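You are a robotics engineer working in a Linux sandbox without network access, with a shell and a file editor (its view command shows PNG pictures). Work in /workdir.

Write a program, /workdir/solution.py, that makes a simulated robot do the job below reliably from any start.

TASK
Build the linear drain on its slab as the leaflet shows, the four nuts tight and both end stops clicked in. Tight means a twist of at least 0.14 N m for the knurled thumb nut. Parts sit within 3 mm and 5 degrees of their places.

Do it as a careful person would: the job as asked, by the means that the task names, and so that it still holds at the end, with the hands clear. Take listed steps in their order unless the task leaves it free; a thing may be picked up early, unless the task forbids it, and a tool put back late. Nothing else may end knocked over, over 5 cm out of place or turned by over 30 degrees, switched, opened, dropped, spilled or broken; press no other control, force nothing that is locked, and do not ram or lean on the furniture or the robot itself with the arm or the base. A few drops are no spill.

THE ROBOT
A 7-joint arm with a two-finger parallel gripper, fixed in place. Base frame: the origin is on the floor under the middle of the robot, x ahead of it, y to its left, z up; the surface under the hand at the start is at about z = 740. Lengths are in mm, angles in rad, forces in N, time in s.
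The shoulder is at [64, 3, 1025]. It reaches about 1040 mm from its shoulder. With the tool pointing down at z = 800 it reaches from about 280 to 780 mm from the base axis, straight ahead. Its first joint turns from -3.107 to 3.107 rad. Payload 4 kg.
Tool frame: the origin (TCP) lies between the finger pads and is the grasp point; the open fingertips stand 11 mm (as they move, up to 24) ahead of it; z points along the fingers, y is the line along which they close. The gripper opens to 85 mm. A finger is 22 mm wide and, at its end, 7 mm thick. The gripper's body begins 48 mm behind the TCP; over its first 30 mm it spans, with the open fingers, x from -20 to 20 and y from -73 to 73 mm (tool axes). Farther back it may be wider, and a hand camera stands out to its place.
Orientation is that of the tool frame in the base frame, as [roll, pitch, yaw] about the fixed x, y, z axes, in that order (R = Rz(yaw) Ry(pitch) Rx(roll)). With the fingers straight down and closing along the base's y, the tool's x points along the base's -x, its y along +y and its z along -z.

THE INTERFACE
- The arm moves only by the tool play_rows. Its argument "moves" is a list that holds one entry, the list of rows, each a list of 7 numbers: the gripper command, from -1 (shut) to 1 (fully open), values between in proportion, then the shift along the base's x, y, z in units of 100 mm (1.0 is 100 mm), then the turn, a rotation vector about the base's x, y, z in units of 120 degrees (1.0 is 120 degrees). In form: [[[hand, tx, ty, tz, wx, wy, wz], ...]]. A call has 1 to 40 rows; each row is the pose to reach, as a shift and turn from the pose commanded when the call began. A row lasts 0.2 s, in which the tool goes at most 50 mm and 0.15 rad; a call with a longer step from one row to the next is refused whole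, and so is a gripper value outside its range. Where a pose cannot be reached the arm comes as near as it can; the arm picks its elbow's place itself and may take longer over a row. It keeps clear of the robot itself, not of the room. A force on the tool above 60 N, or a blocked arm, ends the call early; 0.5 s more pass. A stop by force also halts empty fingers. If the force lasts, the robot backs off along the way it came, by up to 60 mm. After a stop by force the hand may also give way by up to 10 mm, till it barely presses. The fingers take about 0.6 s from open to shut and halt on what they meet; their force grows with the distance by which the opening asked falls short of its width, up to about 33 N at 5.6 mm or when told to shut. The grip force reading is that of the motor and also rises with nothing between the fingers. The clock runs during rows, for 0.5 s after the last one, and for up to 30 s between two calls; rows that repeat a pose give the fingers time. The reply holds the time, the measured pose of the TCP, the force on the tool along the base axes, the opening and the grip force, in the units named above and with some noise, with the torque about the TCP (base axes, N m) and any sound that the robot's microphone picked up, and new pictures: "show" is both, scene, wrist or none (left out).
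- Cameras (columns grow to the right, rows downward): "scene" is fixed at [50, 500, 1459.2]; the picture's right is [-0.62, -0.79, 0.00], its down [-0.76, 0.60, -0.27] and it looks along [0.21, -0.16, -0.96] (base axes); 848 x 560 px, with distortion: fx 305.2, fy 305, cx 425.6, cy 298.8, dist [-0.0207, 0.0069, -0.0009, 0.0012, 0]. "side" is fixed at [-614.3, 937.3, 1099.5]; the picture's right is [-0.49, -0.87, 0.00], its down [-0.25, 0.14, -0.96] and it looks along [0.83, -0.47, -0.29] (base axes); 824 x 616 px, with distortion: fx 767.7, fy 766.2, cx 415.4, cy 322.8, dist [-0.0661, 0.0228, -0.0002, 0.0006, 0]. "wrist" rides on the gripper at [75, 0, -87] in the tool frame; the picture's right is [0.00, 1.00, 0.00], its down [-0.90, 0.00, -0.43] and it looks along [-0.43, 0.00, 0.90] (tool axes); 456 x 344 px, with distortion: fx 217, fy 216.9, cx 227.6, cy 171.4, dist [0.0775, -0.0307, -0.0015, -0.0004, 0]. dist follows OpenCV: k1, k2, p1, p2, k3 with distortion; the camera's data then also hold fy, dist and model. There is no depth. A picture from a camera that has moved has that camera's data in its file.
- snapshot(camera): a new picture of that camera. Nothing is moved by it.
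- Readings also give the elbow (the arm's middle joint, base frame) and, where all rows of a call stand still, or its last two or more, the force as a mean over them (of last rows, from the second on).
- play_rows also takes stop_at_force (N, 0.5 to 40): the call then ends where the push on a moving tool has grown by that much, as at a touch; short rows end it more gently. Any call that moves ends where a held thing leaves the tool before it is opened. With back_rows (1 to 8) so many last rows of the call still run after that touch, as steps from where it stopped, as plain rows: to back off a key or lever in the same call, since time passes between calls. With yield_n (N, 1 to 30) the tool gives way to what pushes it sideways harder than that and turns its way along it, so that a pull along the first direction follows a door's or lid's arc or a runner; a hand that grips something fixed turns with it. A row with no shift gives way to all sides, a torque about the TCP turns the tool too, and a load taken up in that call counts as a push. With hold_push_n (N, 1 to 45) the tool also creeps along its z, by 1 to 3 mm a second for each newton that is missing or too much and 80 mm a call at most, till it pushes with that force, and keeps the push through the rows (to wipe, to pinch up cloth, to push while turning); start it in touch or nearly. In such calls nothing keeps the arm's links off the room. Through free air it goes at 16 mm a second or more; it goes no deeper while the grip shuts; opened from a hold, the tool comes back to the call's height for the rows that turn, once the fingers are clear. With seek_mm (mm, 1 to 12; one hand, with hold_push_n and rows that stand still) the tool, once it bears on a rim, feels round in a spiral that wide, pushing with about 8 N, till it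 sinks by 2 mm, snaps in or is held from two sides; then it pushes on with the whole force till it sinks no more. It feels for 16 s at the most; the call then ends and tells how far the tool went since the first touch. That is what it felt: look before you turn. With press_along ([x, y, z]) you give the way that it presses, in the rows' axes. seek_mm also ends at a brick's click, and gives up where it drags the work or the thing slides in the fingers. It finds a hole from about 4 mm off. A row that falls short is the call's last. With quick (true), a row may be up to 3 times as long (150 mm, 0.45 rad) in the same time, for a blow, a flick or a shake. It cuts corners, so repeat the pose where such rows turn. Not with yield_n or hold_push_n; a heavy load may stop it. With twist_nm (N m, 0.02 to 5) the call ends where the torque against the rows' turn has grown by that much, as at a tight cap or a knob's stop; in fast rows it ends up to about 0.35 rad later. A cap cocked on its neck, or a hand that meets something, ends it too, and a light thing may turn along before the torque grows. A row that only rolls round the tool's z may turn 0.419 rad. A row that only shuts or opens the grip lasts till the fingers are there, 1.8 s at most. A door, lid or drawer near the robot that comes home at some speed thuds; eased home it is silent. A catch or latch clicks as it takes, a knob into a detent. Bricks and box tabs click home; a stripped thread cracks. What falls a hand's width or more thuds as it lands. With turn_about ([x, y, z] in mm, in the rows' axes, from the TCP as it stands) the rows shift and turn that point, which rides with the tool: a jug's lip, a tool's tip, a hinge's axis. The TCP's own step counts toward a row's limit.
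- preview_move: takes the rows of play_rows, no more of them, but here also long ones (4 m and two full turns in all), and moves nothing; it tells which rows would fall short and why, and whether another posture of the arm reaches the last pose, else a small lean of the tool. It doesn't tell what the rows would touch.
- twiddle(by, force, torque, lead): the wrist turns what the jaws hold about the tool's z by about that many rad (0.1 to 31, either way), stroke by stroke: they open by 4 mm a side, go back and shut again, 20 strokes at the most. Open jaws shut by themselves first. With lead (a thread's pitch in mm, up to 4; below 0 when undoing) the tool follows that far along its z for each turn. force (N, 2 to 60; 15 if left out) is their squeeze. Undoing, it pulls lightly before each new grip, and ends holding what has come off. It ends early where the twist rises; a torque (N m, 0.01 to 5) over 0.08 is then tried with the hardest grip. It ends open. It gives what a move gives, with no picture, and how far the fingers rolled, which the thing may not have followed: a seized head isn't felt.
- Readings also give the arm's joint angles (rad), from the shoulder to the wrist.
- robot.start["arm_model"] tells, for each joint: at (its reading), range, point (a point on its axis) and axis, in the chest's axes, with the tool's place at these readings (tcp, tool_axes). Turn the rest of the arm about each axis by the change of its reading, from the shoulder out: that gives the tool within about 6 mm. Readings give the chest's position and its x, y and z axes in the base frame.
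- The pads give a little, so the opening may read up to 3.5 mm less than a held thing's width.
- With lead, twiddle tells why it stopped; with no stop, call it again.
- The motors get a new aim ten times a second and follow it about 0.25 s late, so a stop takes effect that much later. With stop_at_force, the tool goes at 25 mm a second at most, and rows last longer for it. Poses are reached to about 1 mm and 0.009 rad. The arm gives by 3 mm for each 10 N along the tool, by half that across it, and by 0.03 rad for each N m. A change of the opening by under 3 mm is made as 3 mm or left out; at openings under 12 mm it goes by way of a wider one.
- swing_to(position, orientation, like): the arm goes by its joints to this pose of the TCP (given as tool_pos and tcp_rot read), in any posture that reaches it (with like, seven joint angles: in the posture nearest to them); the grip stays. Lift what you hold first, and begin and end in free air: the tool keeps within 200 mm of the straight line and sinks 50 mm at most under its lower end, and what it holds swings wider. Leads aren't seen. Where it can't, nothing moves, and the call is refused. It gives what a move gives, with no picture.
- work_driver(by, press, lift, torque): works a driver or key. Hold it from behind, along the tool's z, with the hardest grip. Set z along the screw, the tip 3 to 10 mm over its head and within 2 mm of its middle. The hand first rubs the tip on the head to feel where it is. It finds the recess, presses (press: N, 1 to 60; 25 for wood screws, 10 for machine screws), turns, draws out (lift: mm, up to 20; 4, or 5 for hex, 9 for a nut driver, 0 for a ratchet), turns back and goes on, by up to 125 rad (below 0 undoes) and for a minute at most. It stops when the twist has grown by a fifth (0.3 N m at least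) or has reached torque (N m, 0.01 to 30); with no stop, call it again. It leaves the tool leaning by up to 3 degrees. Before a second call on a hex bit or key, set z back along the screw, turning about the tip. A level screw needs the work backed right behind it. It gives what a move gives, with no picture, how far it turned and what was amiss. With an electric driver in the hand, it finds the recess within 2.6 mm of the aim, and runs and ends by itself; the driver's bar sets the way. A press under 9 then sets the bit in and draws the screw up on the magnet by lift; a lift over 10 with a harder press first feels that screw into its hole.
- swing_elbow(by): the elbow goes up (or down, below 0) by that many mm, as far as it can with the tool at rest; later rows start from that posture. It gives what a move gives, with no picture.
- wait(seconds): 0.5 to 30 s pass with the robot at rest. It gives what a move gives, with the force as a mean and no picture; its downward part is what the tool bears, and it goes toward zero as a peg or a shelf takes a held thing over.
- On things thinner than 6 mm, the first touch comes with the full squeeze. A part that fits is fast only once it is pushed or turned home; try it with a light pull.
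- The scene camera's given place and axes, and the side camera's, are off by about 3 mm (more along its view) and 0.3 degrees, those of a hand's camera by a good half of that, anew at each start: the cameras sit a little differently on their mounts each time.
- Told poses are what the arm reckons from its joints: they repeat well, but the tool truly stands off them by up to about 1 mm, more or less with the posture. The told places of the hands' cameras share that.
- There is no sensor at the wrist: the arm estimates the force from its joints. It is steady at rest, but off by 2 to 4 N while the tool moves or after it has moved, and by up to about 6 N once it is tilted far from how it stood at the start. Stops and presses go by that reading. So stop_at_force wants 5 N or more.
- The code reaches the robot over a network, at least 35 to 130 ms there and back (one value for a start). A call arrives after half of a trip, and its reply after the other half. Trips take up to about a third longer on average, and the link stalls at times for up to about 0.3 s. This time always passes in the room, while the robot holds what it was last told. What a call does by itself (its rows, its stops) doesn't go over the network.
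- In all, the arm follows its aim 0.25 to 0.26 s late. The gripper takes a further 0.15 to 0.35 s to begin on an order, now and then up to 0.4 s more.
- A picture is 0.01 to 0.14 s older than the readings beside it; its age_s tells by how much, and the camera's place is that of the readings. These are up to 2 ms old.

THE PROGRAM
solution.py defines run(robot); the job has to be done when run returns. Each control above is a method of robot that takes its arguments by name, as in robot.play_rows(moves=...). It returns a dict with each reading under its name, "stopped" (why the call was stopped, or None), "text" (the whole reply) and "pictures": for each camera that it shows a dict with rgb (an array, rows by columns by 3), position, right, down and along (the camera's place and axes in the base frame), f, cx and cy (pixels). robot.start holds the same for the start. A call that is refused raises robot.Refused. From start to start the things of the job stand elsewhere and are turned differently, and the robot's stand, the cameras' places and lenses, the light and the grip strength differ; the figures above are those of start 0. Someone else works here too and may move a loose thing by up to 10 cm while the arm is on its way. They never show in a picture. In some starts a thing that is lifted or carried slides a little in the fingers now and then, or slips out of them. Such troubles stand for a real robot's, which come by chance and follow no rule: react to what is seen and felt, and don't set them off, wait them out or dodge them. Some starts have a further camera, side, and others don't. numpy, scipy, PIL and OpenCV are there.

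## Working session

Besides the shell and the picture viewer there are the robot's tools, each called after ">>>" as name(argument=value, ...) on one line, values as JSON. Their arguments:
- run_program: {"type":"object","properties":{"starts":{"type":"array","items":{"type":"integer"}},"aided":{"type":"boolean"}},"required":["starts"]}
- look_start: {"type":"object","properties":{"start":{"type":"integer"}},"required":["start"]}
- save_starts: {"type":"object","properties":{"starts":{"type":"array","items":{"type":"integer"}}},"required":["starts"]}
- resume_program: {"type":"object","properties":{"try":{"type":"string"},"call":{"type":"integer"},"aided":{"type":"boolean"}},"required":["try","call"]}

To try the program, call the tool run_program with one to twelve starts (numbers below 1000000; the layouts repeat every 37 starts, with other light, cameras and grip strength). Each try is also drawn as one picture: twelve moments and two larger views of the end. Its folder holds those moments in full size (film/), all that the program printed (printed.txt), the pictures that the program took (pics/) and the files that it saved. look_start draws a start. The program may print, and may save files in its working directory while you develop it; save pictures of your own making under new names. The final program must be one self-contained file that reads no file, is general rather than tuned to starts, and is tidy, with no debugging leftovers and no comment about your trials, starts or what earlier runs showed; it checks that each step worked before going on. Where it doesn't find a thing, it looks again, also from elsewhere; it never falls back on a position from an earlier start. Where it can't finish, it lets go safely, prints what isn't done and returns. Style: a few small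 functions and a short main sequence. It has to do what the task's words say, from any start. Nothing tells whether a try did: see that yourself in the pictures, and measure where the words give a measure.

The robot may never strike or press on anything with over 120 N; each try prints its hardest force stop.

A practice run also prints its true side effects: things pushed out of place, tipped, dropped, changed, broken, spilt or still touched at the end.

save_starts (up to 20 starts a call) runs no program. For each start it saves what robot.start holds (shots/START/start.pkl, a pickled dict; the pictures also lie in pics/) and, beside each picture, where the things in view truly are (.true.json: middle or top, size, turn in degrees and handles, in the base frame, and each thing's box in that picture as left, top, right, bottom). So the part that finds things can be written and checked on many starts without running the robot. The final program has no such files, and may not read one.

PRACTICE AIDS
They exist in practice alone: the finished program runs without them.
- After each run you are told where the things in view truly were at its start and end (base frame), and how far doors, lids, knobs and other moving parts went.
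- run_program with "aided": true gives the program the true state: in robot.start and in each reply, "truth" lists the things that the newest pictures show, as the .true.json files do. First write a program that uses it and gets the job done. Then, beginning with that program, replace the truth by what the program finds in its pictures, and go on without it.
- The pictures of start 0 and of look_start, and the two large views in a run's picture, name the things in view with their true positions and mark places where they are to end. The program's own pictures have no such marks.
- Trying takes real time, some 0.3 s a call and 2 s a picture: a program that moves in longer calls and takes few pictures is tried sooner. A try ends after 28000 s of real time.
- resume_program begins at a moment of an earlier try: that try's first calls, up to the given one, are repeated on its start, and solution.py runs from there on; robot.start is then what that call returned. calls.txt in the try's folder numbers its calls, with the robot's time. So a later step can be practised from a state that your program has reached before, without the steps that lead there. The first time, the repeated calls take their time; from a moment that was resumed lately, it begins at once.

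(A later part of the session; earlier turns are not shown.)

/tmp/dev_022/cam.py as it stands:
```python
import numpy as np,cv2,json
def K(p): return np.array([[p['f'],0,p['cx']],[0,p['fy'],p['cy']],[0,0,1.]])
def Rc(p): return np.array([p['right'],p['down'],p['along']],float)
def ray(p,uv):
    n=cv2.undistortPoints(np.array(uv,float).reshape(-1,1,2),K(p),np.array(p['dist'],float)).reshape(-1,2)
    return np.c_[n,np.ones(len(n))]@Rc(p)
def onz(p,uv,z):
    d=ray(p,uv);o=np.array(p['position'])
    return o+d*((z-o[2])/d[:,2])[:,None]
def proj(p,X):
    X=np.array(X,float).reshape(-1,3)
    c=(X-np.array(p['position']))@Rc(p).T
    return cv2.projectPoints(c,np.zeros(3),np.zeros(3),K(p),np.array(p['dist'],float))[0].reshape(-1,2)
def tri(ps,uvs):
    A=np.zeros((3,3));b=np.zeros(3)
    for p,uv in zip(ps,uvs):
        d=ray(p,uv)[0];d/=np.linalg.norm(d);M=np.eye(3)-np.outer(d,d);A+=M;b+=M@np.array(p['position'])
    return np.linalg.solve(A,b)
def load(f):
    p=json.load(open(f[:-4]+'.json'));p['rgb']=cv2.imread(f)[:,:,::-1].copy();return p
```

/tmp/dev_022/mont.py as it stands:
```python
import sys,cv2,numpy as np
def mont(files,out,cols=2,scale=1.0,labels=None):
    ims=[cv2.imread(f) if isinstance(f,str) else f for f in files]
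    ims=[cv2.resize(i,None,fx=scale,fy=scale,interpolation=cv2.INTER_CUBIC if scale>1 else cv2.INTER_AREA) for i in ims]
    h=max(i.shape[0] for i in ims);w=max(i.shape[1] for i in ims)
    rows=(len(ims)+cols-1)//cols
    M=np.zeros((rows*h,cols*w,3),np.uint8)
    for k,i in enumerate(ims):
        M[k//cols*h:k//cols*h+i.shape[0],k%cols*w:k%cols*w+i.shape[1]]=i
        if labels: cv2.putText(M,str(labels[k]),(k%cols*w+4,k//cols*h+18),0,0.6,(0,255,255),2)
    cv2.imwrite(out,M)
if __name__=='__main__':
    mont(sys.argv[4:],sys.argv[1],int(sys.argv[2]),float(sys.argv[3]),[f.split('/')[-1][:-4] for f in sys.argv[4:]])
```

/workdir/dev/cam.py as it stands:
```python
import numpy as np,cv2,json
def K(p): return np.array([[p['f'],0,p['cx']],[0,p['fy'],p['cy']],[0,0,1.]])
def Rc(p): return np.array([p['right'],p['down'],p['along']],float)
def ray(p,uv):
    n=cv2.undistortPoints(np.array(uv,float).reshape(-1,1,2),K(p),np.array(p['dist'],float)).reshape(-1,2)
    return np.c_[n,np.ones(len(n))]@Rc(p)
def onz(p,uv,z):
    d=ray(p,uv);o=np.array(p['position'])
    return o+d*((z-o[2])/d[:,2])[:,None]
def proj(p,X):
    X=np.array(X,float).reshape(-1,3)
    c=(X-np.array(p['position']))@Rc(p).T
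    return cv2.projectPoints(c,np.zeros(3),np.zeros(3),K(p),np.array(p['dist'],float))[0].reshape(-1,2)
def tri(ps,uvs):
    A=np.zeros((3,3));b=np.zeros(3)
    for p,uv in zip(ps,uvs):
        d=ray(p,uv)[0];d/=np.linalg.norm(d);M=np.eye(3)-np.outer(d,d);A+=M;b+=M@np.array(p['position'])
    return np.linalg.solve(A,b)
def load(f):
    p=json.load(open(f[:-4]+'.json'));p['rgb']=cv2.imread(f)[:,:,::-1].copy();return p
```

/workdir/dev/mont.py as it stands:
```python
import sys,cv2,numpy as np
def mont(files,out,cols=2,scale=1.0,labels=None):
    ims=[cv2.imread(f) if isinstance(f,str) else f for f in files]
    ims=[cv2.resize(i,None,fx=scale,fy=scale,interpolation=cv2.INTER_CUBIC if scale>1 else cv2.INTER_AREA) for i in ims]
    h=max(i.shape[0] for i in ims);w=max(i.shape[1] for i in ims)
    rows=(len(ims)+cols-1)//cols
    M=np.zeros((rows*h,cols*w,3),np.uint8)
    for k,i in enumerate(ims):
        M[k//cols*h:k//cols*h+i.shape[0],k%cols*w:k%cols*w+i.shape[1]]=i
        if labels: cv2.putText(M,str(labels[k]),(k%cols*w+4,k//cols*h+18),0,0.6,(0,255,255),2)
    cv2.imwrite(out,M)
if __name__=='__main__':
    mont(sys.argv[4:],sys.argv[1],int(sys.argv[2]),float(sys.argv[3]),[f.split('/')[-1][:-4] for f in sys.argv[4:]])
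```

>>> run_program(starts=[155,164,165,166,167,168,169,170,171,172,173,174])

```text
start 155: the program ran to its end; ended at 2165 s after 645 calls; force stops 0; side effects: none; picture: runs/035_start155/film.png
truly, at the start (base frame, mm): outlet seal middle [523.0, 267.0, 763.0], turned 140.0 degrees; height sleeve middle [436.0, 197.0, 768.0], turned -71.0 degrees; height sleeve middle [431.0, 124.0, 748.0], turned 136.0 degrees; height sleeve middle [519.0, 100.0, 768.0], turned -18.0 degrees; height sleeve middle [590.0, 47.0, 768.0], turned -169.0 degrees; drain channel middle [127.0, 676.0, 779.0], turned 45.0 degrees; support bridge middle [663.0, 228.0, 766.0], turned -45.0 degrees; support bridge middle [703.0, 188.0, 766.0], turned -45.0 degrees; odour trap middle [594.0, 198.0, 765.0], turned -45.0 degrees; hair sieve middle [689.0, 86.0, 757.0], turned -141.0 degrees; tile carrier middle [212.0, 591.0, 756.0], turned 45.0 degrees; stone strip middle [647.0, 357.0, 758.0], turned 45.0 degrees; stone strip middle [700.0, 304.0, 758.0], turned 45.0 degrees; stone strip middle [783.0, 219.0, 757.0], turned -43.0 degrees; knurled thumb nut middle [474.0, 225.0, 763.0], turned -14.0 degrees; knurled thumb nut middle [528.0, 172.0, 766.0], turned -45.0 degrees
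truly, at the end (base frame, mm): outlet seal middle [395.0, 452.0, 779.0], turned 174.0 degrees; height sleeve middle [495.0, 432.0, 776.0], turned -59.0 degrees; height sleeve middle [295.0, 473.0, 776.0], turned 88.0 degrees; height sleeve middle [376.0, 553.0, 776.0], turned 30.0 degrees; height sleeve middle [415.0, 352.0, 776.0], turned -121.0 degrees; drain channel middle [395.0, 453.0, 795.0], turned 135.0 degrees; support bridge middle [444.0, 403.0, 809.0], turned -45.0 degrees; support bridge middle [346.0, 503.0, 809.0], turned -45.0 degrees; odour trap middle [395.0, 453.0, 790.0], turned -24.0 degrees; hair sieve middle [394.0, 453.0, 803.0], turned 47.0 degrees; tile carrier middle [395.0, 454.0, 823.0], turned 135.0 degrees; stone strip middle [452.0, 396.0, 829.0], turned 135.0 degrees; stone strip middle [338.0, 509.0, 829.0], turned 135.0 degrees; stone strip middle [395.0, 453.0, 829.0], turned -45.0 degrees; knurled thumb nut middle [376.0, 553.0, 809.0], turned -68.0 degrees; knurled thumb nut middle [496.0, 432.0, 809.0], turned -35.0 degrees
Trying again, as the end stop has moved.
Trying again, as the end stop has moved.
The drain is built.

start 164: the program ran to its end; ended at 2086 s after 621 calls; force stops 0; side effects: none; picture: runs/035_start164/film.png
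truly, at the start (base frame, mm): outlet seal middle [539.0, -12.0, 758.0], turned -145.0 degrees; height sleeve middle [479.0, 269.0, 748.0], turned 49.0 degrees; height sleeve middle [646.0, 42.0, 748.0], turned -136.0 degrees; height sleeve middle [583.0, 148.0, 768.0], turned 93.0 degrees; height sleeve middle [456.0, 84.0, 768.0], turned 155.0 degrees; drain channel middle [125.0, 671.0, 779.0], turned 44.0 degrees; support bridge middle [628.0, 192.0, 766.0], turned -45.0 degrees; support bridge middle [668.0, 153.0, 766.0], turned -45.0 degrees; odour trap middle [520.0, 184.0, 765.0], turned -150.0 degrees; hair sieve middle [612.0, 110.0, 767.0], turned -45.0 degrees; tile carrier middle [209.0, 585.0, 756.0], turned 44.0 degrees; stone strip middle [612.0, 322.0, 758.0], turned 45.0 degrees; stone strip middle [665.0, 269.0, 758.0], turned 45.0 degrees; stone strip middle [718.0, 216.0, 758.0], turned 45.0 degrees; knurled thumb nut middle [434.0, 198.0, 763.0], turned 128.0 degrees; knurled thumb nut middle [493.0, 136.0, 766.0], turned -45.0 degrees
truly, at the end (base frame, mm): outlet seal middle [361.0, 417.0, 779.0], turned -31.0 degrees; height sleeve middle [341.0, 517.0, 776.0], turned -15.0 degrees; height sleeve middle [261.0, 437.0, 776.0], turned 47.0 degrees; height sleeve middle [381.0, 317.0, 776.0], turned 123.0 degrees; height sleeve middle [461.0, 397.0, 776.0], turned -178.0 degrees; drain channel middle [361.0, 418.0, 795.0], turned 135.0 degrees; support bridge middle [310.0, 468.0, 809.0], turned -45.0 degrees; support bridge middle [410.0, 369.0, 809.0], turned -45.0 degrees; odour trap middle [361.0, 418.0, 790.0], turned -131.0 degrees; hair sieve middle [361.0, 418.0, 803.0], turned 6.0 degrees; tile carrier middle [361.0, 418.0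, 823.0], turned 135.0 degrees; stone strip middle [419.0, 360.0, 829.0], turned -45.0 degrees; stone strip middle [361.0, 419.0, 829.0], turned 135.0 degrees; stone strip middle [303.0, 476.0, 829.0], turned 135.0 degrees; knurled thumb nut middle [260.0, 436.0, 809.0], turned -114.0 degrees; knurled thumb nut middle [341.0, 517.0, 809.0], turned -31.0 degrees
Trying again, as the seal is not in the fingers.
Trying again, as the nut is not in the fingers.
Trying again, as the strip does not go into its seat.
The drain is built.

start 165: the program ran to its end; ended at 1848 s after 506 calls; force stops 0; side effects: none; picture: runs/035_start165/film.png
truly, at the start (base frame, mm): outlet seal middle [506.0, 357.0, 763.0], turned -45.0 degrees; height sleeve middle [580.0, 130.0, 748.0], turned 36.0 degrees; height sleeve middle [673.0, 283.0, 768.0], turned 166.0 degrees; height sleeve middle [555.0, 124.0, 756.0], turned 97.0 degrees; height sleeve middle [517.0, 210.0, 768.0], turned -45.0 degrees; drain channel middle [112.0, 802.0, 779.0], turned 46.0 degrees; support bridge middle [628.0, 334.0, 766.0], turned -45.0 degrees; support bridge middle [471.0, 156.0, 748.0], turned 121.0 degrees; odour trap middle [571.0, 296.0, 765.0], turned 121.0 degrees; hair sieve middle [612.0, 251.0, 767.0], turned -45.0 degrees; tile carrier middle [199.0, 719.0, 756.0], turned 46.0 degrees; stone strip middle [612.0, 463.0, 758.0], turned 45.0 degrees; stone strip middle [665.0, 410.0, 758.0], turned 45.0 degrees; stone strip middle [718.0, 357.0, 758.0], turned 45.0 degrees; knurled thumb nut middle [453.0, 317.0, 766.0], turned -45.0 degrees; knurled thumb nut middle [493.0, 278.0, 766.0], turned -45.0 degrees
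truly, at the end (base frame, mm): outlet seal middle [360.0, 559.0, 779.0], turned -29.0 degrees; height sleeve middle [260.0, 579.0, 776.0], turned -104.0 degrees; height sleeve middle [380.0, 459.0, 776.0], turned -164.0 degrees; height sleeve middle [340.0, 659.0, 776.0], turned 139.0 degrees; height sleeve middle [460.0, 539.0, 776.0], turned -16.0 degrees; drain channel middle [360.0, 559.0, 795.0], turned 135.0 degrees; support bridge middle [410.0, 511.0, 809.0], turned -45.0 degrees; support bridge middle [311.0, 609.0, 809.0], turned 135.0 degrees; odour trap middle [361.0, 560.0, 790.0], turned 146.0 degrees; hair sieve middle [360.0, 560.0, 803.0], turned -7.0 degrees; tile carrier middle [360.0, 561.0, 823.0], turned 135.0 degrees; stone strip middle [360.0, 561.0, 829.0], turned 135.0 degrees; stone strip middle [303.0, 618.0, 829.0], turned 135.0 degrees; stone strip middle [418.0, 503.0, 829.0], turned 135.0 degrees; knurled thumb nut middle [260.0, 578.0, 809.0], turned -53.0 degrees; knurled thumb nut middle [341.0, 659.0, 809.0], turned -33.0 degrees
The drain is built.

start 166: the program ran to its end; ended at 2011 s after 579 calls; force stops 0; side effects: none; picture: runs/035_start166/film.png
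truly, at the start (base frame, mm): outlet seal middle [541.0, 251.0, 763.0], turned -45.0 degrees; height sleeve middle [506.0, 50.0, 748.0], turned -46.0 degrees; height sleeve middle [436.0, 182.0, 768.0], turned 104.0 degrees; height sleeve middle [802.0, 198.0, 748.0], turned -114.0 degrees; height sleeve middle [650.0, 107.0, 768.0], turned 26.0 degrees; drain channel middle [138.0, 684.0, 779.0], turned 47.0 degrees; support bridge middle [748.0, 169.0, 748.0], turned 169.0 degrees; support bridge middle [631.0, 139.0, 766.0], turned -48.0 degrees; odour trap middle [594.0, 198.0, 765.0], turned -45.0 degrees; hair sieve middle [655.0, 221.0, 767.0], turned -76.0 degrees; tile carrier middle [226.0, 603.0, 756.0], turned 47.0 degrees; stone strip middle [647.0, 357.0, 758.0], turned 45.0 degrees; stone strip middle [700.0, 304.0, 758.0], turned 45.0 degrees; stone strip middle [753.0, 251.0, 758.0], turned 45.0 degrees; knurled thumb nut middle [489.0, 211.0, 766.0], turned -45.0 degrees; knurled thumb nut middle [528.0, 172.0, 766.0], turned -45.0 degrees
truly, at the end (base frame, mm): outlet seal middle [396.0, 453.0, 779.0], turned -19.0 degrees; height sleeve middle [376.0, 552.0, 776.0], turned 60.0 degrees; height sleeve middle [417.0, 352.0, 776.0], turned 126.0 degrees; height sleeve middle [296.0, 473.0, 776.0], turned -121.0 degrees; height sleeve middle [496.0, 432.0, 776.0], turned 104.0 degrees; drain channel middle [396.0, 453.0, 795.0], turned 135.0 degrees; support bridge middle [346.0, 503.0, 809.0], turned -45.0 degrees; support bridge middle [445.0, 404.0, 809.0], turned -45.0 degrees; odour trap middle [396.0, 454.0, 790.0], turned -20.0 degrees; hair sieve middle [397.0, 453.0, 803.0], turned -35.0 degrees; tile carrier middle [397.0, 453.0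, 823.0], turned 135.0 degrees; stone strip middle [342.0, 509.0, 829.0], turned 135.0 degrees; stone strip middle [455.0, 394.0, 829.0], turned 135.0 degrees; stone strip middle [397.0, 453.0, 829.0], turned 135.0 degrees; knurled thumb nut middle [296.0, 472.0, 809.0], turned -29.0 degrees; knurled thumb nut middle [416.0, 352.0, 809.0], turned -55.0 degrees
The drain is built.

start 167: the program ran to its end; ended at 1899 s after 529 calls; force stops 0; side effects: none; picture: runs/035_start167/film.png
truly, at the start (base frame, mm): outlet seal middle [435.0, 216.0, 763.0], turned -45.0 degrees; height sleeve middle [409.0, 88.0, 768.0], turned -61.0 degrees; height sleeve middle [409.0, 36.0, 756.0], turned 31.0 degrees; height sleeve middle [342.0, 79.0, 748.0], turned -47.0 degrees; height sleeve middle [558.0, 57.0, 756.0], turned -84.0 degrees; drain channel middle [15.0, 637.0, 779.0], turned 45.0 degrees; support bridge middle [557.0, 192.0, 766.0], turned -45.0 degrees; support bridge middle [597.0, 153.0, 766.0], turned -45.0 degrees; odour trap middle [498.0, 153.0, 765.0], turned -139.0 degrees; hair sieve middle [541.0, 110.0, 767.0], turned -45.0 degrees; tile carrier middle [100.0, 553.0, 756.0], turned 45.0 degrees; stone strip middle [541.0, 322.0, 758.0], turned 45.0 degrees; stone strip middle [594.0, 269.0, 758.0], turned 45.0 degrees; stone strip middle [647.0, 216.0, 758.0], turned 45.0 degrees; knurled thumb nut middle [383.0, 176.0, 766.0], turned -45.0 degrees; knurled thumb nut middle [422.0, 136.0, 766.0], turned -45.0 degrees
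truly, at the end (base frame, mm): outlet seal middle [290.0, 417.0, 779.0], turned -25.0 degrees; height sleeve middle [390.0, 397.0, 776.0], turned -35.0 degrees; height sleeve middle [269.0, 517.0, 776.0], turned 97.0 degrees; height sleeve middle [190.0, 436.0, 776.0], turned 133.0 degrees; height sleeve middle [310.0, 317.0, 776.0], turned -63.0 degrees; drain channel middle [290.0, 417.0, 795.0], turned 135.0 degrees; support bridge middle [340.0, 368.0, 809.0], turned -45.0 degrees; support bridge middle [241.0, 468.0, 809.0], turned -45.0 degrees; odour trap middle [290.0, 417.0, 790.0], turned -110.0 degrees; hair sieve middle [289.0, 417.0, 803.0], turned 8.0 degrees; tile carrier middle [290.0, 419.0, 823.0], turned 135.0 degrees; stone strip middle [234.0, 475.0, 829.0], turned 135.0 degrees; stone strip middle [291.0, 418.0, 829.0], turned 135.0 degrees; stone strip middle [348.0, 360.0, 829.0], turned 135.0 degrees; knurled thumb nut middle [270.0, 517.0, 809.0], turned -44.0 degrees; knurled thumb nut middle [310.0, 316.0, 809.0], turned -47.0 degrees
The drain is built.

start 168: the program ran to its end; ended at 1954 s after 550 calls; force stops 0; side effects: none; picture: runs/035_start168/film.png
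truly, at the start (base frame, mm): outlet seal middle [529.0, 315.0, 763.0], turned -41.0 degrees; height sleeve middle [433.0, 263.0, 768.0], turned 14.0 degrees; height sleeve middle [523.0, 111.0, 748.0], turned 125.0 degrees; height sleeve middle [622.0, 107.0, 748.0], turned 51.0 degrees; height sleeve middle [673.0, 280.0, 768.0], turned 105.0 degrees; drain channel middle [134.0, 771.0, 779.0], turned 45.0 degrees; support bridge middle [757.0, 242.0, 748.0], turned 85.0 degrees; support bridge middle [699.0, 185.0, 748.0], turned 54.0 degrees; odour trap middle [586.0, 265.0, 765.0], turned -41.0 degrees; hair sieve middle [642.0, 216.0, 767.0], turned -41.0 degrees; tile carrier middle [164.0, 631.0, 756.0], turned 53.0 degrees; stone strip middle [628.0, 428.0, 758.0], turned 49.0 degrees; stone strip middle [684.0, 378.0, 758.0], turned 49.0 degrees; stone strip middle [741.0, 329.0, 758.0], turned 49.0 degrees; knurled thumb nut middle [480.0, 271.0, 766.0], turned -41.0 degrees; knurled thumb nut middle [522.0, 235.0, 766.0], turned -41.0 degrees
truly, at the end (base frame, mm): outlet seal middle [395.0, 523.0, 779.0], turned -17.0 degrees; height sleeve middle [417.0, 422.0, 776.0], turned 26.0 degrees; height sleeve middle [295.0, 541.0, 776.0], turned -75.0 degrees; height sleeve middle [375.0, 622.0, 776.0], turned -48.0 degrees; height sleeve middle [496.0, 503.0, 776.0], turned 122.0 degrees; drain channel middle [395.0, 523.0, 795.0], turned 135.0 degrees; support bridge middle [446.0, 474.0, 809.0], turned -45.0 degrees; support bridge middle [345.0, 573.0, 809.0], turned 135.0 degrees; odour trap middle [396.0, 523.0, 790.0], turned -19.0 degrees; hair sieve middle [396.0, 522.0, 803.0], turned 2.0 degrees; tile carrier middle [396.0, 523.0,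 823.0], turned 135.0 degrees; stone strip middle [455.0, 466.0, 829.0], turned 135.0 degrees; stone strip middle [397.0, 522.0, 829.0], turned 135.0 degrees; stone strip middle [339.0, 580.0, 829.0], turned 136.0 degrees; knurled thumb nut middle [375.0, 622.0, 809.0], turned -31.0 degrees; knurled thumb nut middle [295.0, 541.0, 809.0], turned -25.0 degrees
The drain is built.

start 169: the program ran to its end; ended at 2055 s after 604 calls; force stops 0; side effects: none; picture: runs/035_start169/film.png
truly, at the start (base frame, mm): outlet seal middle [506.0, 286.0, 763.0], turned -45.0 degrees; height sleeve middle [419.0, 213.0, 768.0], turned -45.0 degrees; height sleeve middle [459.0, 173.0, 768.0], turned -45.0 degrees; height sleeve middle [499.0, 134.0, 768.0], turned -45.0 degrees; height sleeve middle [482.0, 85.0, 748.0], turned 130.0 degrees; drain channel middle [99.0, 712.0, 779.0], turned 45.0 degrees; support bridge middle [628.0, 263.0, 766.0], turned -45.0 degrees; support bridge middle [668.0, 223.0, 766.0], turned -45.0 degrees; odour trap middle [559.0, 233.0, 765.0], turned -45.0 degrees; hair sieve middle [619.0, 151.0, 767.0], turned -151.0 degrees; tile carrier middle [184.0, 628.0, 756.0], turned 45.0 degrees; stone strip middle [612.0, 392.0, 758.0], turned 45.0 degrees; stone strip middle [665.0, 339.0, 758.0], turned 45.0 degrees; stone strip middle [718.0, 286.0, 758.0], turned 45.0 degrees; knurled thumb nut middle [426.0, 297.0, 754.0], turned 136.0 degrees; knurled thumb nut middle [493.0, 207.0, 766.0], turned -45.0 degrees
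truly, at the end (base frame, mm): outlet seal middle [360.0, 486.0, 779.0], turned -20.0 degrees; height sleeve middle [461.0, 467.0, 776.0], turned -36.0 degrees; height sleeve middle [380.0, 386.0, 776.0], turned -16.0 degrees; height sleeve middle [341.0, 588.0, 776.0], turned 2.0 degrees; height sleeve middle [260.0, 507.0, 776.0], turned 165.0 degrees; drain channel middle [361.0, 486.0, 795.0], turned 136.0 degrees; support bridge middle [311.0, 536.0, 809.0], turned -45.0 degrees; support bridge middle [411.0, 438.0, 809.0], turned -44.0 degrees; odour trap middle [361.0, 486.0, 790.0], turned -24.0 degrees; hair sieve middle [360.0, 486.0, 803.0], turned -101.0 degrees; tile carrier middle [361.0, 488.0, 823.0], turned 136.0 degrees; stone strip middle [419.0, 431.0, 829.0], turned 135.0 degrees; stone strip middle [361.0, 488.0, 829.0], turned 135.0 degrees; stone strip middle [303.0, 545.0, 829.0], turned 136.0 degrees; knurled thumb nut middle [260.0, 506.0, 809.0], turned -7.0 degrees; knurled thumb nut middle [380.0, 386.0, 809.0], turned -50.0 degrees
Trying again, as the fingers did not get round the nut.
Trying again, as the fingers did not get round the nut.
Trying again, as the fingers did not get round the nut.
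Trying again, as the fingers did not get round the nut.
Trying again, as the fingers did not get round the nut.
The drain is built.

start 170: the program ran to its end; ended at 2027 s after 617 calls; force stops 0; side effects: none; picture: runs/035_start170/film.png
truly, at the start (base frame, mm): outlet seal middle [506.0, 286.0, 763.0], turned -45.0 degrees; height sleeve middle [428.0, 278.0, 756.0], turned 80.0 degrees; height sleeve middle [494.0, 81.0, 748.0], turned -22.0 degrees; height sleeve middle [394.0, 220.0, 768.0], turned -38.0 degrees; height sleeve middle [554.0, 97.0, 768.0], turned 127.0 degrees; drain channel middle [85.0, 709.0, 779.0], turned 46.0 degrees; support bridge middle [628.0, 263.0, 766.0], turned -45.0 degrees; support bridge middle [794.0, 269.0, 748.0], turned 144.0 degrees; odour trap middle [559.0, 233.0, 765.0], turned -45.0 degrees; hair sieve middle [663.0, 229.0, 767.0], turned 112.0 degrees; tile carrier middle [171.0, 625.0, 756.0], turned 46.0 degrees; stone strip middle [612.0, 392.0, 758.0], turned 45.0 degrees; stone strip middle [665.0, 339.0, 758.0], turned 45.0 degrees; stone strip middle [718.0, 286.0, 758.0], turned 45.0 degrees; knurled thumb nut middle [453.0, 247.0, 766.0], turned -45.0 degrees; knurled thumb nut middle [493.0, 207.0, 766.0], turned -45.0 degrees
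truly, at the end (base frame, mm): outlet seal middle [360.0, 488.0, 779.0], turned -26.0 degrees; height sleeve middle [341.0, 588.0, 776.0], turned 44.0 degrees; height sleeve middle [260.0, 508.0, 776.0], turned -141.0 degrees; height sleeve middle [461.0, 467.0, 776.0], turned -26.0 degrees; height sleeve middle [381.0, 388.0, 776.0], turned 154.0 degrees; drain channel middle [360.0, 488.0, 795.0], turned 135.0 degrees; support bridge middle [410.0, 438.0, 809.0], turned -45.0 degrees; support bridge middle [311.0, 537.0, 809.0], turned -45.0 degrees; odour trap middle [360.0, 488.0, 790.0], turned -17.0 degrees; hair sieve middle [360.0, 487.0, 803.0], turned 156.0 degrees; tile carrier middle [360.0, 488.0, 823.0], turned 135.0 degrees; stone strip middle [302.0, 545.0, 829.0], turned 135.0 degrees; stone strip middle [416.0, 431.0, 829.0], turned 135.0 degrees; stone strip middle [359.0, 488.0, 829.0], turned 135.0 degrees; knurled thumb nut middle [461.0, 468.0, 809.0], turned -55.0 degrees; knurled thumb nut middle [380.0, 387.0, 809.0], turned -51.0 degrees
Trying again, as the nut is not in the fingers.
Trying again, as the strip is not in the fingers.
The drain is built.

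start 171: the program ran to its end; ended at 1858 s after 530 calls; force stops 0; side effects: none; picture: runs/035_start171/film.png
truly, at the start (base frame, mm): outlet seal middle [470.0, 322.0, 763.0], turned -45.0 degrees; height sleeve middle [506.0, 100.0, 768.0], turned -6.0 degrees; height sleeve middle [379.0, 198.0, 748.0], turned -39.0 degrees; height sleeve middle [397.0, 251.0, 768.0], turned -37.0 degrees; height sleeve middle [432.0, 123.0, 748.0], turned -48.0 degrees; drain channel middle [77.0, 770.0, 779.0], turned -139.0 degrees; support bridge middle [593.0, 298.0, 766.0], turned -45.0 degrees; support bridge middle [659.0, 244.0, 760.0], turned -115.0 degrees; odour trap middle [523.0, 269.0, 765.0], turned -45.0 degrees; hair sieve middle [576.0, 216.0, 767.0], turned -45.0 degrees; tile carrier middle [141.0, 658.0, 756.0], turned 46.0 degrees; stone strip middle [576.0, 428.0, 758.0], turned 45.0 degrees; stone strip middle [629.0, 375.0, 758.0], turned 45.0 degrees; stone strip middle [682.0, 322.0, 758.0], turned 45.0 degrees; knurled thumb nut middle [418.0, 282.0, 766.0], turned -45.0 degrees; knurled thumb nut middle [457.0, 243.0, 766.0], turned -45.0 degrees
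truly, at the end (base frame, mm): outlet seal middle [326.0, 523.0, 779.0], turned -19.0 degrees; height sleeve middle [426.0, 503.0, 776.0], turned 43.0 degrees; height sleeve middle [306.0, 622.0, 776.0], turned 73.0 degrees; height sleeve middle [346.0, 423.0, 776.0], turned -19.0 degrees; height sleeve middle [226.0, 543.0, 776.0], turned 29.0 degrees; drain channel middle [325.0, 523.0, 795.0], turned -45.0 degrees; support bridge middle [376.0, 474.0, 809.0], turned -45.0 degrees; support bridge middle [276.0, 573.0, 809.0], turned -45.0 degrees; odour trap middle [326.0, 524.0, 790.0], turned -25.0 degrees; hair sieve middle [326.0, 523.0, 803.0], turned -11.0 degrees; tile carrier middle [326.0, 524.0, 823.0], turned 135.0 degrees; stone strip middle [384.0, 467.0, 829.0], turned 135.0 degrees; stone strip middle [326.0, 523.0, 829.0], turned 135.0 degrees; stone strip middle [270.0, 580.0, 829.0], turned 135.0 degrees; knurled thumb nut middle [306.0, 623.0, 809.0], turned -43.0 degrees; knurled thumb nut middle [426.0, 503.0, 809.0], turned -40.0 degrees
The drain is built.

start 172: the program ran to its end; ended at 816 s after 393 calls; force stops 0; side effects: none; picture: runs/035_start172/film.png
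truly, at the start (base frame, mm): outlet seal middle [499.0, 283.0, 763.0], turned -46.0 degrees; height sleeve middle [486.0, 108.0, 768.0], turned 89.0 degrees; height sleeve middle [665.0, 153.0, 748.0], turned -108.0 degrees; height sleeve middle [561.0, 126.0, 768.0], turned -22.0 degrees; height sleeve middle [383.0, 221.0, 768.0], turned 79.0 degrees; drain channel middle [99.0, 735.0, 779.0], turned 45.0 degrees; support bridge middle [621.0, 257.0, 766.0], turned -46.0 degrees; support bridge middle [535.0, 248.0, 766.0], turned 130.0 degrees; odour trap middle [443.0, 149.0, 765.0], turned 43.0 degrees; hair sieve middle [602.0, 188.0, 767.0], turned -47.0 degrees; tile carrier middle [152.0, 607.0, 756.0], turned -129.0 degrees; stone strip middle [607.0, 387.0, 758.0], turned 44.0 degrees; stone strip middle [659.0, 333.0, 758.0], turned 44.0 degrees; stone strip middle [711.0, 279.0, 758.0], turned 44.0 degrees; knurled thumb nut middle [446.0, 244.0, 766.0], turned -46.0 degrees; knurled thumb nut middle [505.0, 200.0, 763.0], turned 93.0 degrees
truly, at the end (base frame, mm): outlet seal middle [360.0, 488.0, 779.0], turned -15.0 degrees; height sleeve middle [380.0, 388.0, 776.0], turned 108.0 degrees; height sleeve middle [665.0, 153.0, 748.0], turned -108.0 degrees; height sleeve middle [341.0, 588.0, 776.0], turned 30.0 degrees; height sleeve middle [461.0, 468.0, 776.0], turned 90.0 degrees; drain channel middle [99.0, 735.0, 779.0], turned 45.0 degrees; support bridge middle [621.0, 257.0, 766.0], turned -46.0 degrees; support bridge middle [535.0, 248.0, 766.0], turned 130.0 degrees; odour trap middle [443.0, 149.0, 765.0], turned 43.0 degrees; hair sieve middle [627.0, 52.0, 755.0], turned -114.0 degrees; tile carrier middle [152.0, 607.0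, 756.0], turned -129.0 degrees; stone strip middle [607.0, 387.0, 758.0], turned 44.0 degrees; stone strip middle [659.0, 333.0, 758.0], turned 44.0 degrees; stone strip middle [711.0, 279.0, 758.0], turned 44.0 degrees; knurled thumb nut middle [446.0, 244.0, 766.0], turned -46.0 degrees; knurled thumb nut middle [505.0, 200.0, 763.0], turned 92.0 degrees
Trying again, as there is no way to grip the sleeve.
Trying again, as there is no way to grip the sleeve.
Trying again, as there is no way to grip the sleeve.
Trying again, as there is no way to grip the sleeve.
Trying again, as there is no way to grip the sleeve.
Trying again, as there is no way to grip the sleeve.
Trying again, as there is no way to grip the sleeve.
Trying again, as there is no way to grip the sleeve.
Trying again, as there is no way to grip the sleeve.
Stopped, as there is no way to grip the sleeve. Not done: sleeve, channel, nut, nut, nut, nut, end stop, end stop, trap, sieve, bridge, bridge, carrier, strip, strip, strip.

start 173: the program ran to its end; ended at 2018 s after 564 calls; force stops 0; side effects: none; picture: runs/035_start173/film.png
truly, at the start (base frame, mm): outlet seal middle [532.0, 126.0, 760.0], turned 129.0 degrees; height sleeve middle [679.0, 274.0, 768.0], turned 14.0 degrees; height sleeve middle [659.0, 195.0, 768.0], turned -14.0 degrees; height sleeve middle [639.0, 322.0, 768.0], turned 142.0 degrees; height sleeve middle [623.0, 97.0, 768.0], turned -162.0 degrees; drain channel middle [183.0, 730.0, 779.0], turned 47.0 degrees; support bridge middle [446.0, 220.0, 754.0], turned -32.0 degrees; support bridge middle [738.0, 202.0, 766.0], turned -127.0 degrees; odour trap middle [629.0, 233.0, 765.0], turned -45.0 degrees; hair sieve middle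 [701.0, 153.0, 767.0], turned -91.0 degrees; tile carrier middle [270.0, 648.0, 756.0], turned 47.0 degrees; stone strip middle [682.0, 392.0, 758.0], turned 45.0 degrees; stone strip middle [735.0, 339.0, 758.0], turned 45.0 degrees; stone strip middle [778.0, 260.0, 758.0], turned 70.0 degrees; knurled thumb nut middle [524.0, 247.0, 766.0], turned -45.0 degrees; knurled thumb nut middle [564.0, 207.0, 766.0], turned -45.0 degrees
truly, at the end (base frame, mm): outlet seal middle [430.0, 486.0, 779.0], turned -175.0 degrees; height sleeve middle [450.0, 386.0, 776.0], turned 88.0 degrees; height sleeve middle [412.0, 588.0, 776.0], turned 69.0 degrees; height sleeve middle [531.0, 467.0, 776.0], turned 47.0 degrees; height sleeve middle [331.0, 508.0, 776.0], turned -123.0 degrees; drain channel middle [431.0, 486.0, 795.0], turned 135.0 degrees; support bridge middle [381.0, 535.0, 809.0], turned -45.0 degrees; support bridge middle [480.0, 436.0, 809.0], turned -45.0 degrees; odour trap middle [430.0, 487.0, 790.0], turned -21.0 degrees; hair sieve middle [430.0, 486.0, 803.0], turned -50.0 degrees; tile carrier middle [431.0, 486.0, 823.0], turned 135.0 degrees; stone strip middle [432.0, 486.0, 829.0], turned 135.0 degrees; stone strip middle [489.0, 428.0, 829.0], turned -45.0 degrees; stone strip middle [375.0, 542.0, 829.0], turned 135.0 degrees; knurled thumb nut middle [531.0, 466.0, 809.0], turned -51.0 degrees; knurled thumb nut middle [450.0, 386.0, 809.0], turned -51.0 degrees
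Trying again, as the sleeve is not in the fingers.
Trying again, as the strip does not go into its seat.
The drain is built.

start 174: the program ran to its end; ended at 1926 s after 550 calls; force stops 0; side effects: none; picture: runs/035_start174/film.png
truly, at the start (base frame, mm): outlet seal middle [435.0, 286.0, 763.0], turned -45.0 degrees; height sleeve middle [295.0, 194.0, 748.0], turned 132.0 degrees; height sleeve middle [396.0, 164.0, 768.0], turned 49.0 degrees; height sleeve middle [426.0, 73.0, 748.0], turned 136.0 degrees; height sleeve middle [486.0, 93.0, 768.0], turned 51.0 degrees; drain channel middle [23.0, 721.0, 779.0], turned 45.0 degrees; support bridge middle [619.0, 193.0, 760.0], turned -31.0 degrees; support bridge middle [573.0, 231.0, 766.0], turned 90.0 degrees; odour trap middle [488.0, 233.0, 765.0], turned -45.0 degrees; hair sieve middle [528.0, 170.0, 767.0], turned 50.0 degrees; tile carrier middle [108.0, 637.0, 756.0], turned 45.0 degrees; stone strip middle [541.0, 392.0, 758.0], turned 45.0 degrees; stone strip middle [594.0, 339.0, 758.0], turned 45.0 degrees; stone strip middle [655.0, 279.0, 758.0], turned -49.0 degrees; knurled thumb nut middle [383.0, 247.0, 766.0], turned -45.0 degrees; knurled thumb nut middle [422.0, 207.0, 766.0], turned -45.0 degrees
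truly, at the end (base frame, mm): outlet seal middle [290.0, 485.0, 779.0], turned -25.0 degrees; height sleeve middle [190.0, 507.0, 776.0], turned -105.0 degrees; height sleeve middle [308.0, 386.0, 776.0], turned 77.0 degrees; height sleeve middle [271.0, 587.0, 776.0], turned -152.0 degrees; height sleeve middle [390.0, 465.0, 776.0], turned 79.0 degrees; drain channel middle [289.0, 485.0, 795.0], turned 135.0 degrees; support bridge middle [241.0, 535.0, 809.0], turned -46.0 degrees; support bridge middle [339.0, 435.0, 809.0], turned 135.0 degrees; odour trap middle [290.0, 484.0, 790.0], turned -20.0 degrees; hair sieve middle [290.0, 484.0, 803.0], turned 89.0 degrees; tile carrier middle [290.0, 485.0, 823.0], turned 134.0 degrees; stone strip middle [346.0, 426.0, 829.0], turned 134.0 degrees; stone strip middle [233.0, 543.0, 829.0], turned 134.0 degrees; stone strip middle [290.0, 484.0, 829.0], turned 134.0 degrees; knurled thumb nut middle [271.0, 587.0, 809.0], turned -25.0 degrees; knurled thumb nut middle [308.0, 386.0, 809.0], turned -33.0 degrees
Trying again, as the strip is not in the fingers.
Trying again, as the strip does not go into its seat.
The drain is built.
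```

```bash
cd /workdir; cmp solution.py /tmp/final_031.py && echo same; wc -l solution.py; ls runs | tail -20; ls runs/035_start172 runs/035_start172/film runs/035_start172/pics | head -100; cat runs/035_start172/printed.txt | tail -60
```

```text
same
1667 solution.py
030_start160
030_start161
030_start162
030_start163
031_start155
032_start155
033_start155
034_start155
035_start155
035_start164
035_start165
035_start166
035_start167
035_start168
035_start169
035_start170
035_start171
035_start172
035_start173
035_start174
runs/035_start172:
calls.txt
film
film.png
pics
printed.txt
solution.py

runs/035_start172/film:
00_0s.png
01_34s.png
02_69s.png
03_125s.png
04_158s.png
05_209s.png
06_279s.png
07_350s.png
08_433s.png
09_539s.png
10_663s.png
11_816s.png

runs/035_start172/pics:
000_scene.json
000_scene.png
000_side.json
000_side.png
000_wrist.json
000_wrist.png
003_wrist.json
003_wrist.png
005_wrist.json
005_wrist.png
008_wrist.json
008_wrist.png
010_wrist.json
010_wrist.png
013_wrist.json
013_wrist.png
015_wrist.json
015_wrist.png
018_wrist.json
018_wrist.png
022_wrist.json
022_wrist.png
025_wrist.json
025_wrist.png
028_wrist.json
028_wrist.png
030_wrist.json
030_wrist.png
033_wrist.json
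033_wrist.png
035_wrist.json
035_wrist.png
038_wrist.json
038_wrist.png
040_wrist.json
040_wrist.png
043_wrist.json
043_wrist.png
045_wrist.json
045_wrist.png
053_wrist.json
053_wrist.png
063_wrist.json
063_wrist.png
065_wrist.json
065_wrist.png
068_wrist.json
068_wrist.png
075_wrist.json
075_wrist.png
082_wrist.json
082_wrist.png
085_wrist.json
085_wrist.png
087_wrist.json
087_wrist.png
094_wrist.json
094_wrist.png
101_wrist.json
101_wrist.png
104_wrist.json
104_wrist.png
106_wrist.json
106_wrist.png
113_wrist.json
113_wrist.png
120_wrist.json
120_wrist.png
122_wrist.json
122_wrist.png
124_wrist.json
124_wrist.png
126_wrist.json
126_wrist.png
129_wrist.json
129_wrist.png
136_wrist.json
Trying again, as there is no way to grip the sleeve.
Trying again, as there is no way to grip the sleeve.
Trying again, as there is no way to grip the sleeve.
Trying again, as there is no way to grip the sleeve.
Trying again, as there is no way to grip the sleeve.
Trying again, as there is no way to grip the sleeve.
Trying again, as there is no way to grip the sleeve.
Trying again, as there is no way to grip the sleeve.
Trying again, as there is no way to grip the sleeve.
Stopped, as there is no way to grip the sleeve. Not done: sleeve, channel, nut, nut, nut, nut, end stop, end stop, trap, sieve, bridge, bridge, carrier, strip, strip, strip.
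```

View /workdir/runs/035_start172/film.png

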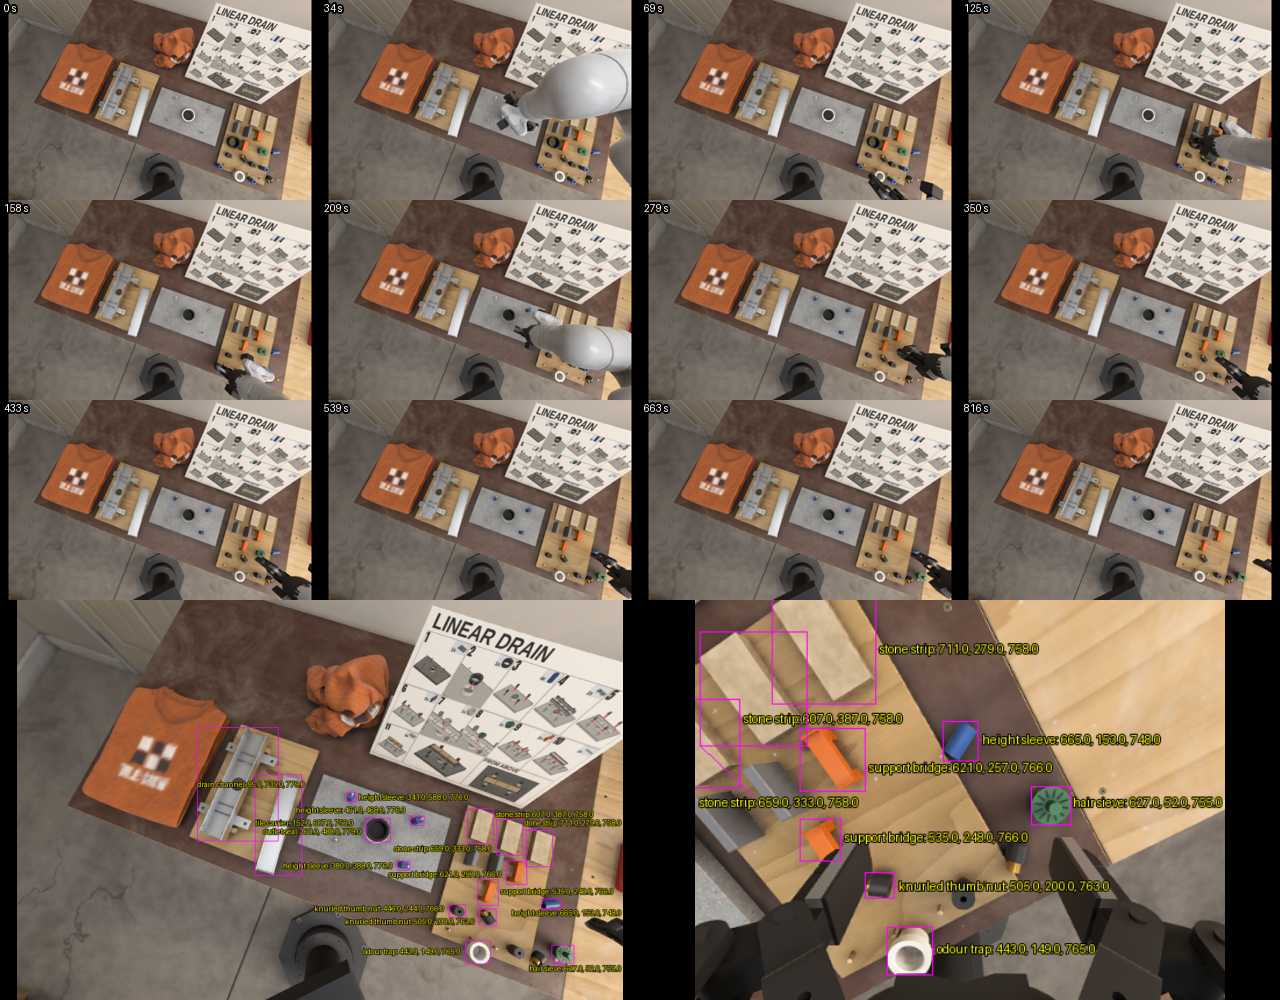

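```bash
cd /workdir; for s in 155 164 165 166 167 168 169 170 171 173 174; do echo "== $s: $(ls runs/035_start$s/pics/*.png | wc -l) pics; last: $(ls runs/035_start$s/pics/*.png | sort -V | tail -1)"; cat runs/035_start$s/printed.txt | sort | uniq -c; done; cat dev/dv.py | head -120
```

```text
== 155: 143 pics; last: runs/035_start155/pics/696_wrist.png
      1 The drain is built.
      2 Trying again, as the end stop has moved.
== 164: 136 pics; last: runs/035_start164/pics/673_wrist.png
      1 The drain is built.
      1 Trying again, as the nut is not in the fingers.
      1 Trying again, as the seal is not in the fingers.
      1 Trying again, as the strip does not go into its seat.
== 165: 107 pics; last: runs/035_start165/pics/554_wrist.png
      1 The drain is built.
== 166: 128 pics; last: runs/035_start166/pics/630_wrist.png
      1 The drain is built.
== 167: 108 pics; last: runs/035_start167/pics/577_wrist.png
      1 The drain is built.
== 168: 115 pics; last: runs/035_start168/pics/598_wrist.png
      1 The drain is built.
== 169: 131 pics; last: runs/035_start169/pics/654_wrist.png
      1 The drain is built.
      5 Trying again, as the fingers did not get round the nut.
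== 170: 141 pics; last: runs/035_start170/pics/667_wrist.png
      1 The drain is built.
      1 Trying again, as the nut is not in the fingers.
      1 Trying again, as the strip is not in the fingers.
== 171: 111 pics; last: runs/035_start171/pics/579_wrist.png
      1 The drain is built.
== 173: 117 pics; last: runs/035_start173/pics/612_wrist.png
      1 The drain is built.
      1 Trying again, as the sleeve is not in the fingers.
      1 Trying again, as the strip does not go into its seat.
== 174: 118 pics; last: runs/035_start174/pics/598_wrist.png
      1 The drain is built.
      1 Trying again, as the strip does not go into its seat.
      1 Trying again, as the strip is not in the fingers.
# dev helpers for the tidy library
import sys,glob,json,re,time
from p3_view import *
from cam import load
from mont import mont
np.set_printoptions(precision=2,suppress=True,linewidth=200)
CAM=pose((75,0,-87),np.array([[0,1,0],[-.902,0,-.4318],[-.4318,0,.902]]).T)
def loadview(f,camera,width=85):
    p=load(f);C=pose(p['position'],Rotation.from_matrix(np.array([p['right'],p['down'],p['along']]).T).as_matrix())
    return View(p,C@inverse(CAM),width,camera)
def draw(view,things,k=2,crop=None,size=None):
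    U=[]
    for shape,place in things:
        i,o=shape.edges(apply(inverse(place),view.eye));u=view.project(apply(place,shape.points[i]));U.append(u[sample(view.free,u)>.5])
    lo=np.zeros(2,int);im=view.rgb.clip(0,255).astype(np.uint8)[:,:,::-1]
    if crop is not None:
        c=view.project(things[0][1][:3,3]);r=int(crop*217/np.linalg.norm(things[0][1][:3,3]-view.eye));lo=(c-r).astype(int)
        im=cv2.getRectSubPix(im,(2*r+1,2*r+1),tuple(map(float,lo+r)));k=size/(2*r+1)
    im=cv2.resize(im,None,fx=k,fy=k,interpolation=cv2.INTER_CUBIC)
    for u in U:
        for a in u: cv2.circle(im,tuple(((a-lo+.5)*k).astype(int)),1 if k>2.5 else 0,(0,0,255),-1)
    return im
def show(T): 
    return f"{T[:3,3]} z{T[:3,2]} yaw{heading(T[:3,0]):.2f}"
NAMES={'outlet seal':'seal','height sleeve':'sleeve','drain channel':'channel','support bridge':'bridge','odour trap':'trap','hair sieve':'sieve','tile carrier':'carrier','stone strip':'strip','knurled thumb nut':'nut','end stop':'end stop'}
def truth(d):
    T=json.load(open(d+'/truth.json'));return T['things'] if isinstance(T,dict) else T
import pickle
def state(run,call=None):
    from p4_find import Thing
    f=sorted(glob.glob(f'/workdir/runs/{run}/state*.pkl'));f=f[-1] if call is None else f'/workdir/runs/{run}/state{call:04d}.pkl'
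    S=pickle.load(open(f,'rb'));cam=Camera();cam.error=S['err'];cam.grey=S['grey']
    for k in('slab','boards','loose','built'): S[k]=[Thing(*x) for x in S[k]]
    S['slab']=S['slab'][0];S['cam']=cam;return S
def runviews(run,cam):
    """call number (log numbering) -> View"""
    L=[l for l in open(f'/workdir/runs/{run}/log.txt') if l.startswith(' #') and "'show'" in l]
    F=[f for f in sorted(glob.glob(f'/workdir/runs/{run}/pics/*_wrist.png'))]
    F=F[len(F)-len(L):]
    class Lazy(dict):
        def __getitem__(s,k):
            v=dict.__getitem__(s,k)
            if isinstance(v,tuple): v=loadview(v[0],cam,v[1]);s[k]=v
            return v
    return Lazy({int(l.split()[0][1:]):(f,float(re.search(r' w ([\d.]+)',l).group(1))) for l,f in zip(L,F)})
class FakeArm: pass
def bench(run,call):
    import p9_job
    a=FakeArm();a.camera=Camera();b=p9_job.load_state(vars(p9_job),a,run,call);p9_job.DEV.out='print';return b,runviews(run,b.arm.camera)
def crop(view,point,r=45,size=375,things=()):
    return draw(view,[(Shape([box((0,.01),(0,.01),(0,.01))]),pose(point))]+[(t.shape,t.pose) for t in things],crop=r,size=size)[:size,:size]
def sheet(ims,cols=4,out='m1.png'):
    h=max(i.shape[0] for i in ims);w=max(i.shape[1] for i in ims)
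    ims=[cv2.copyMakeBorder(i,0,h-i.shape[0],0,w-i.shape[1],0) for i in ims];ims+=[ims[0]*0]*(-len(ims)%cols)
    cv2.imwrite(out,np.vstack([np.hstack(ims[k:k+cols]) for k in range(0,len(ims),cols)]))
```

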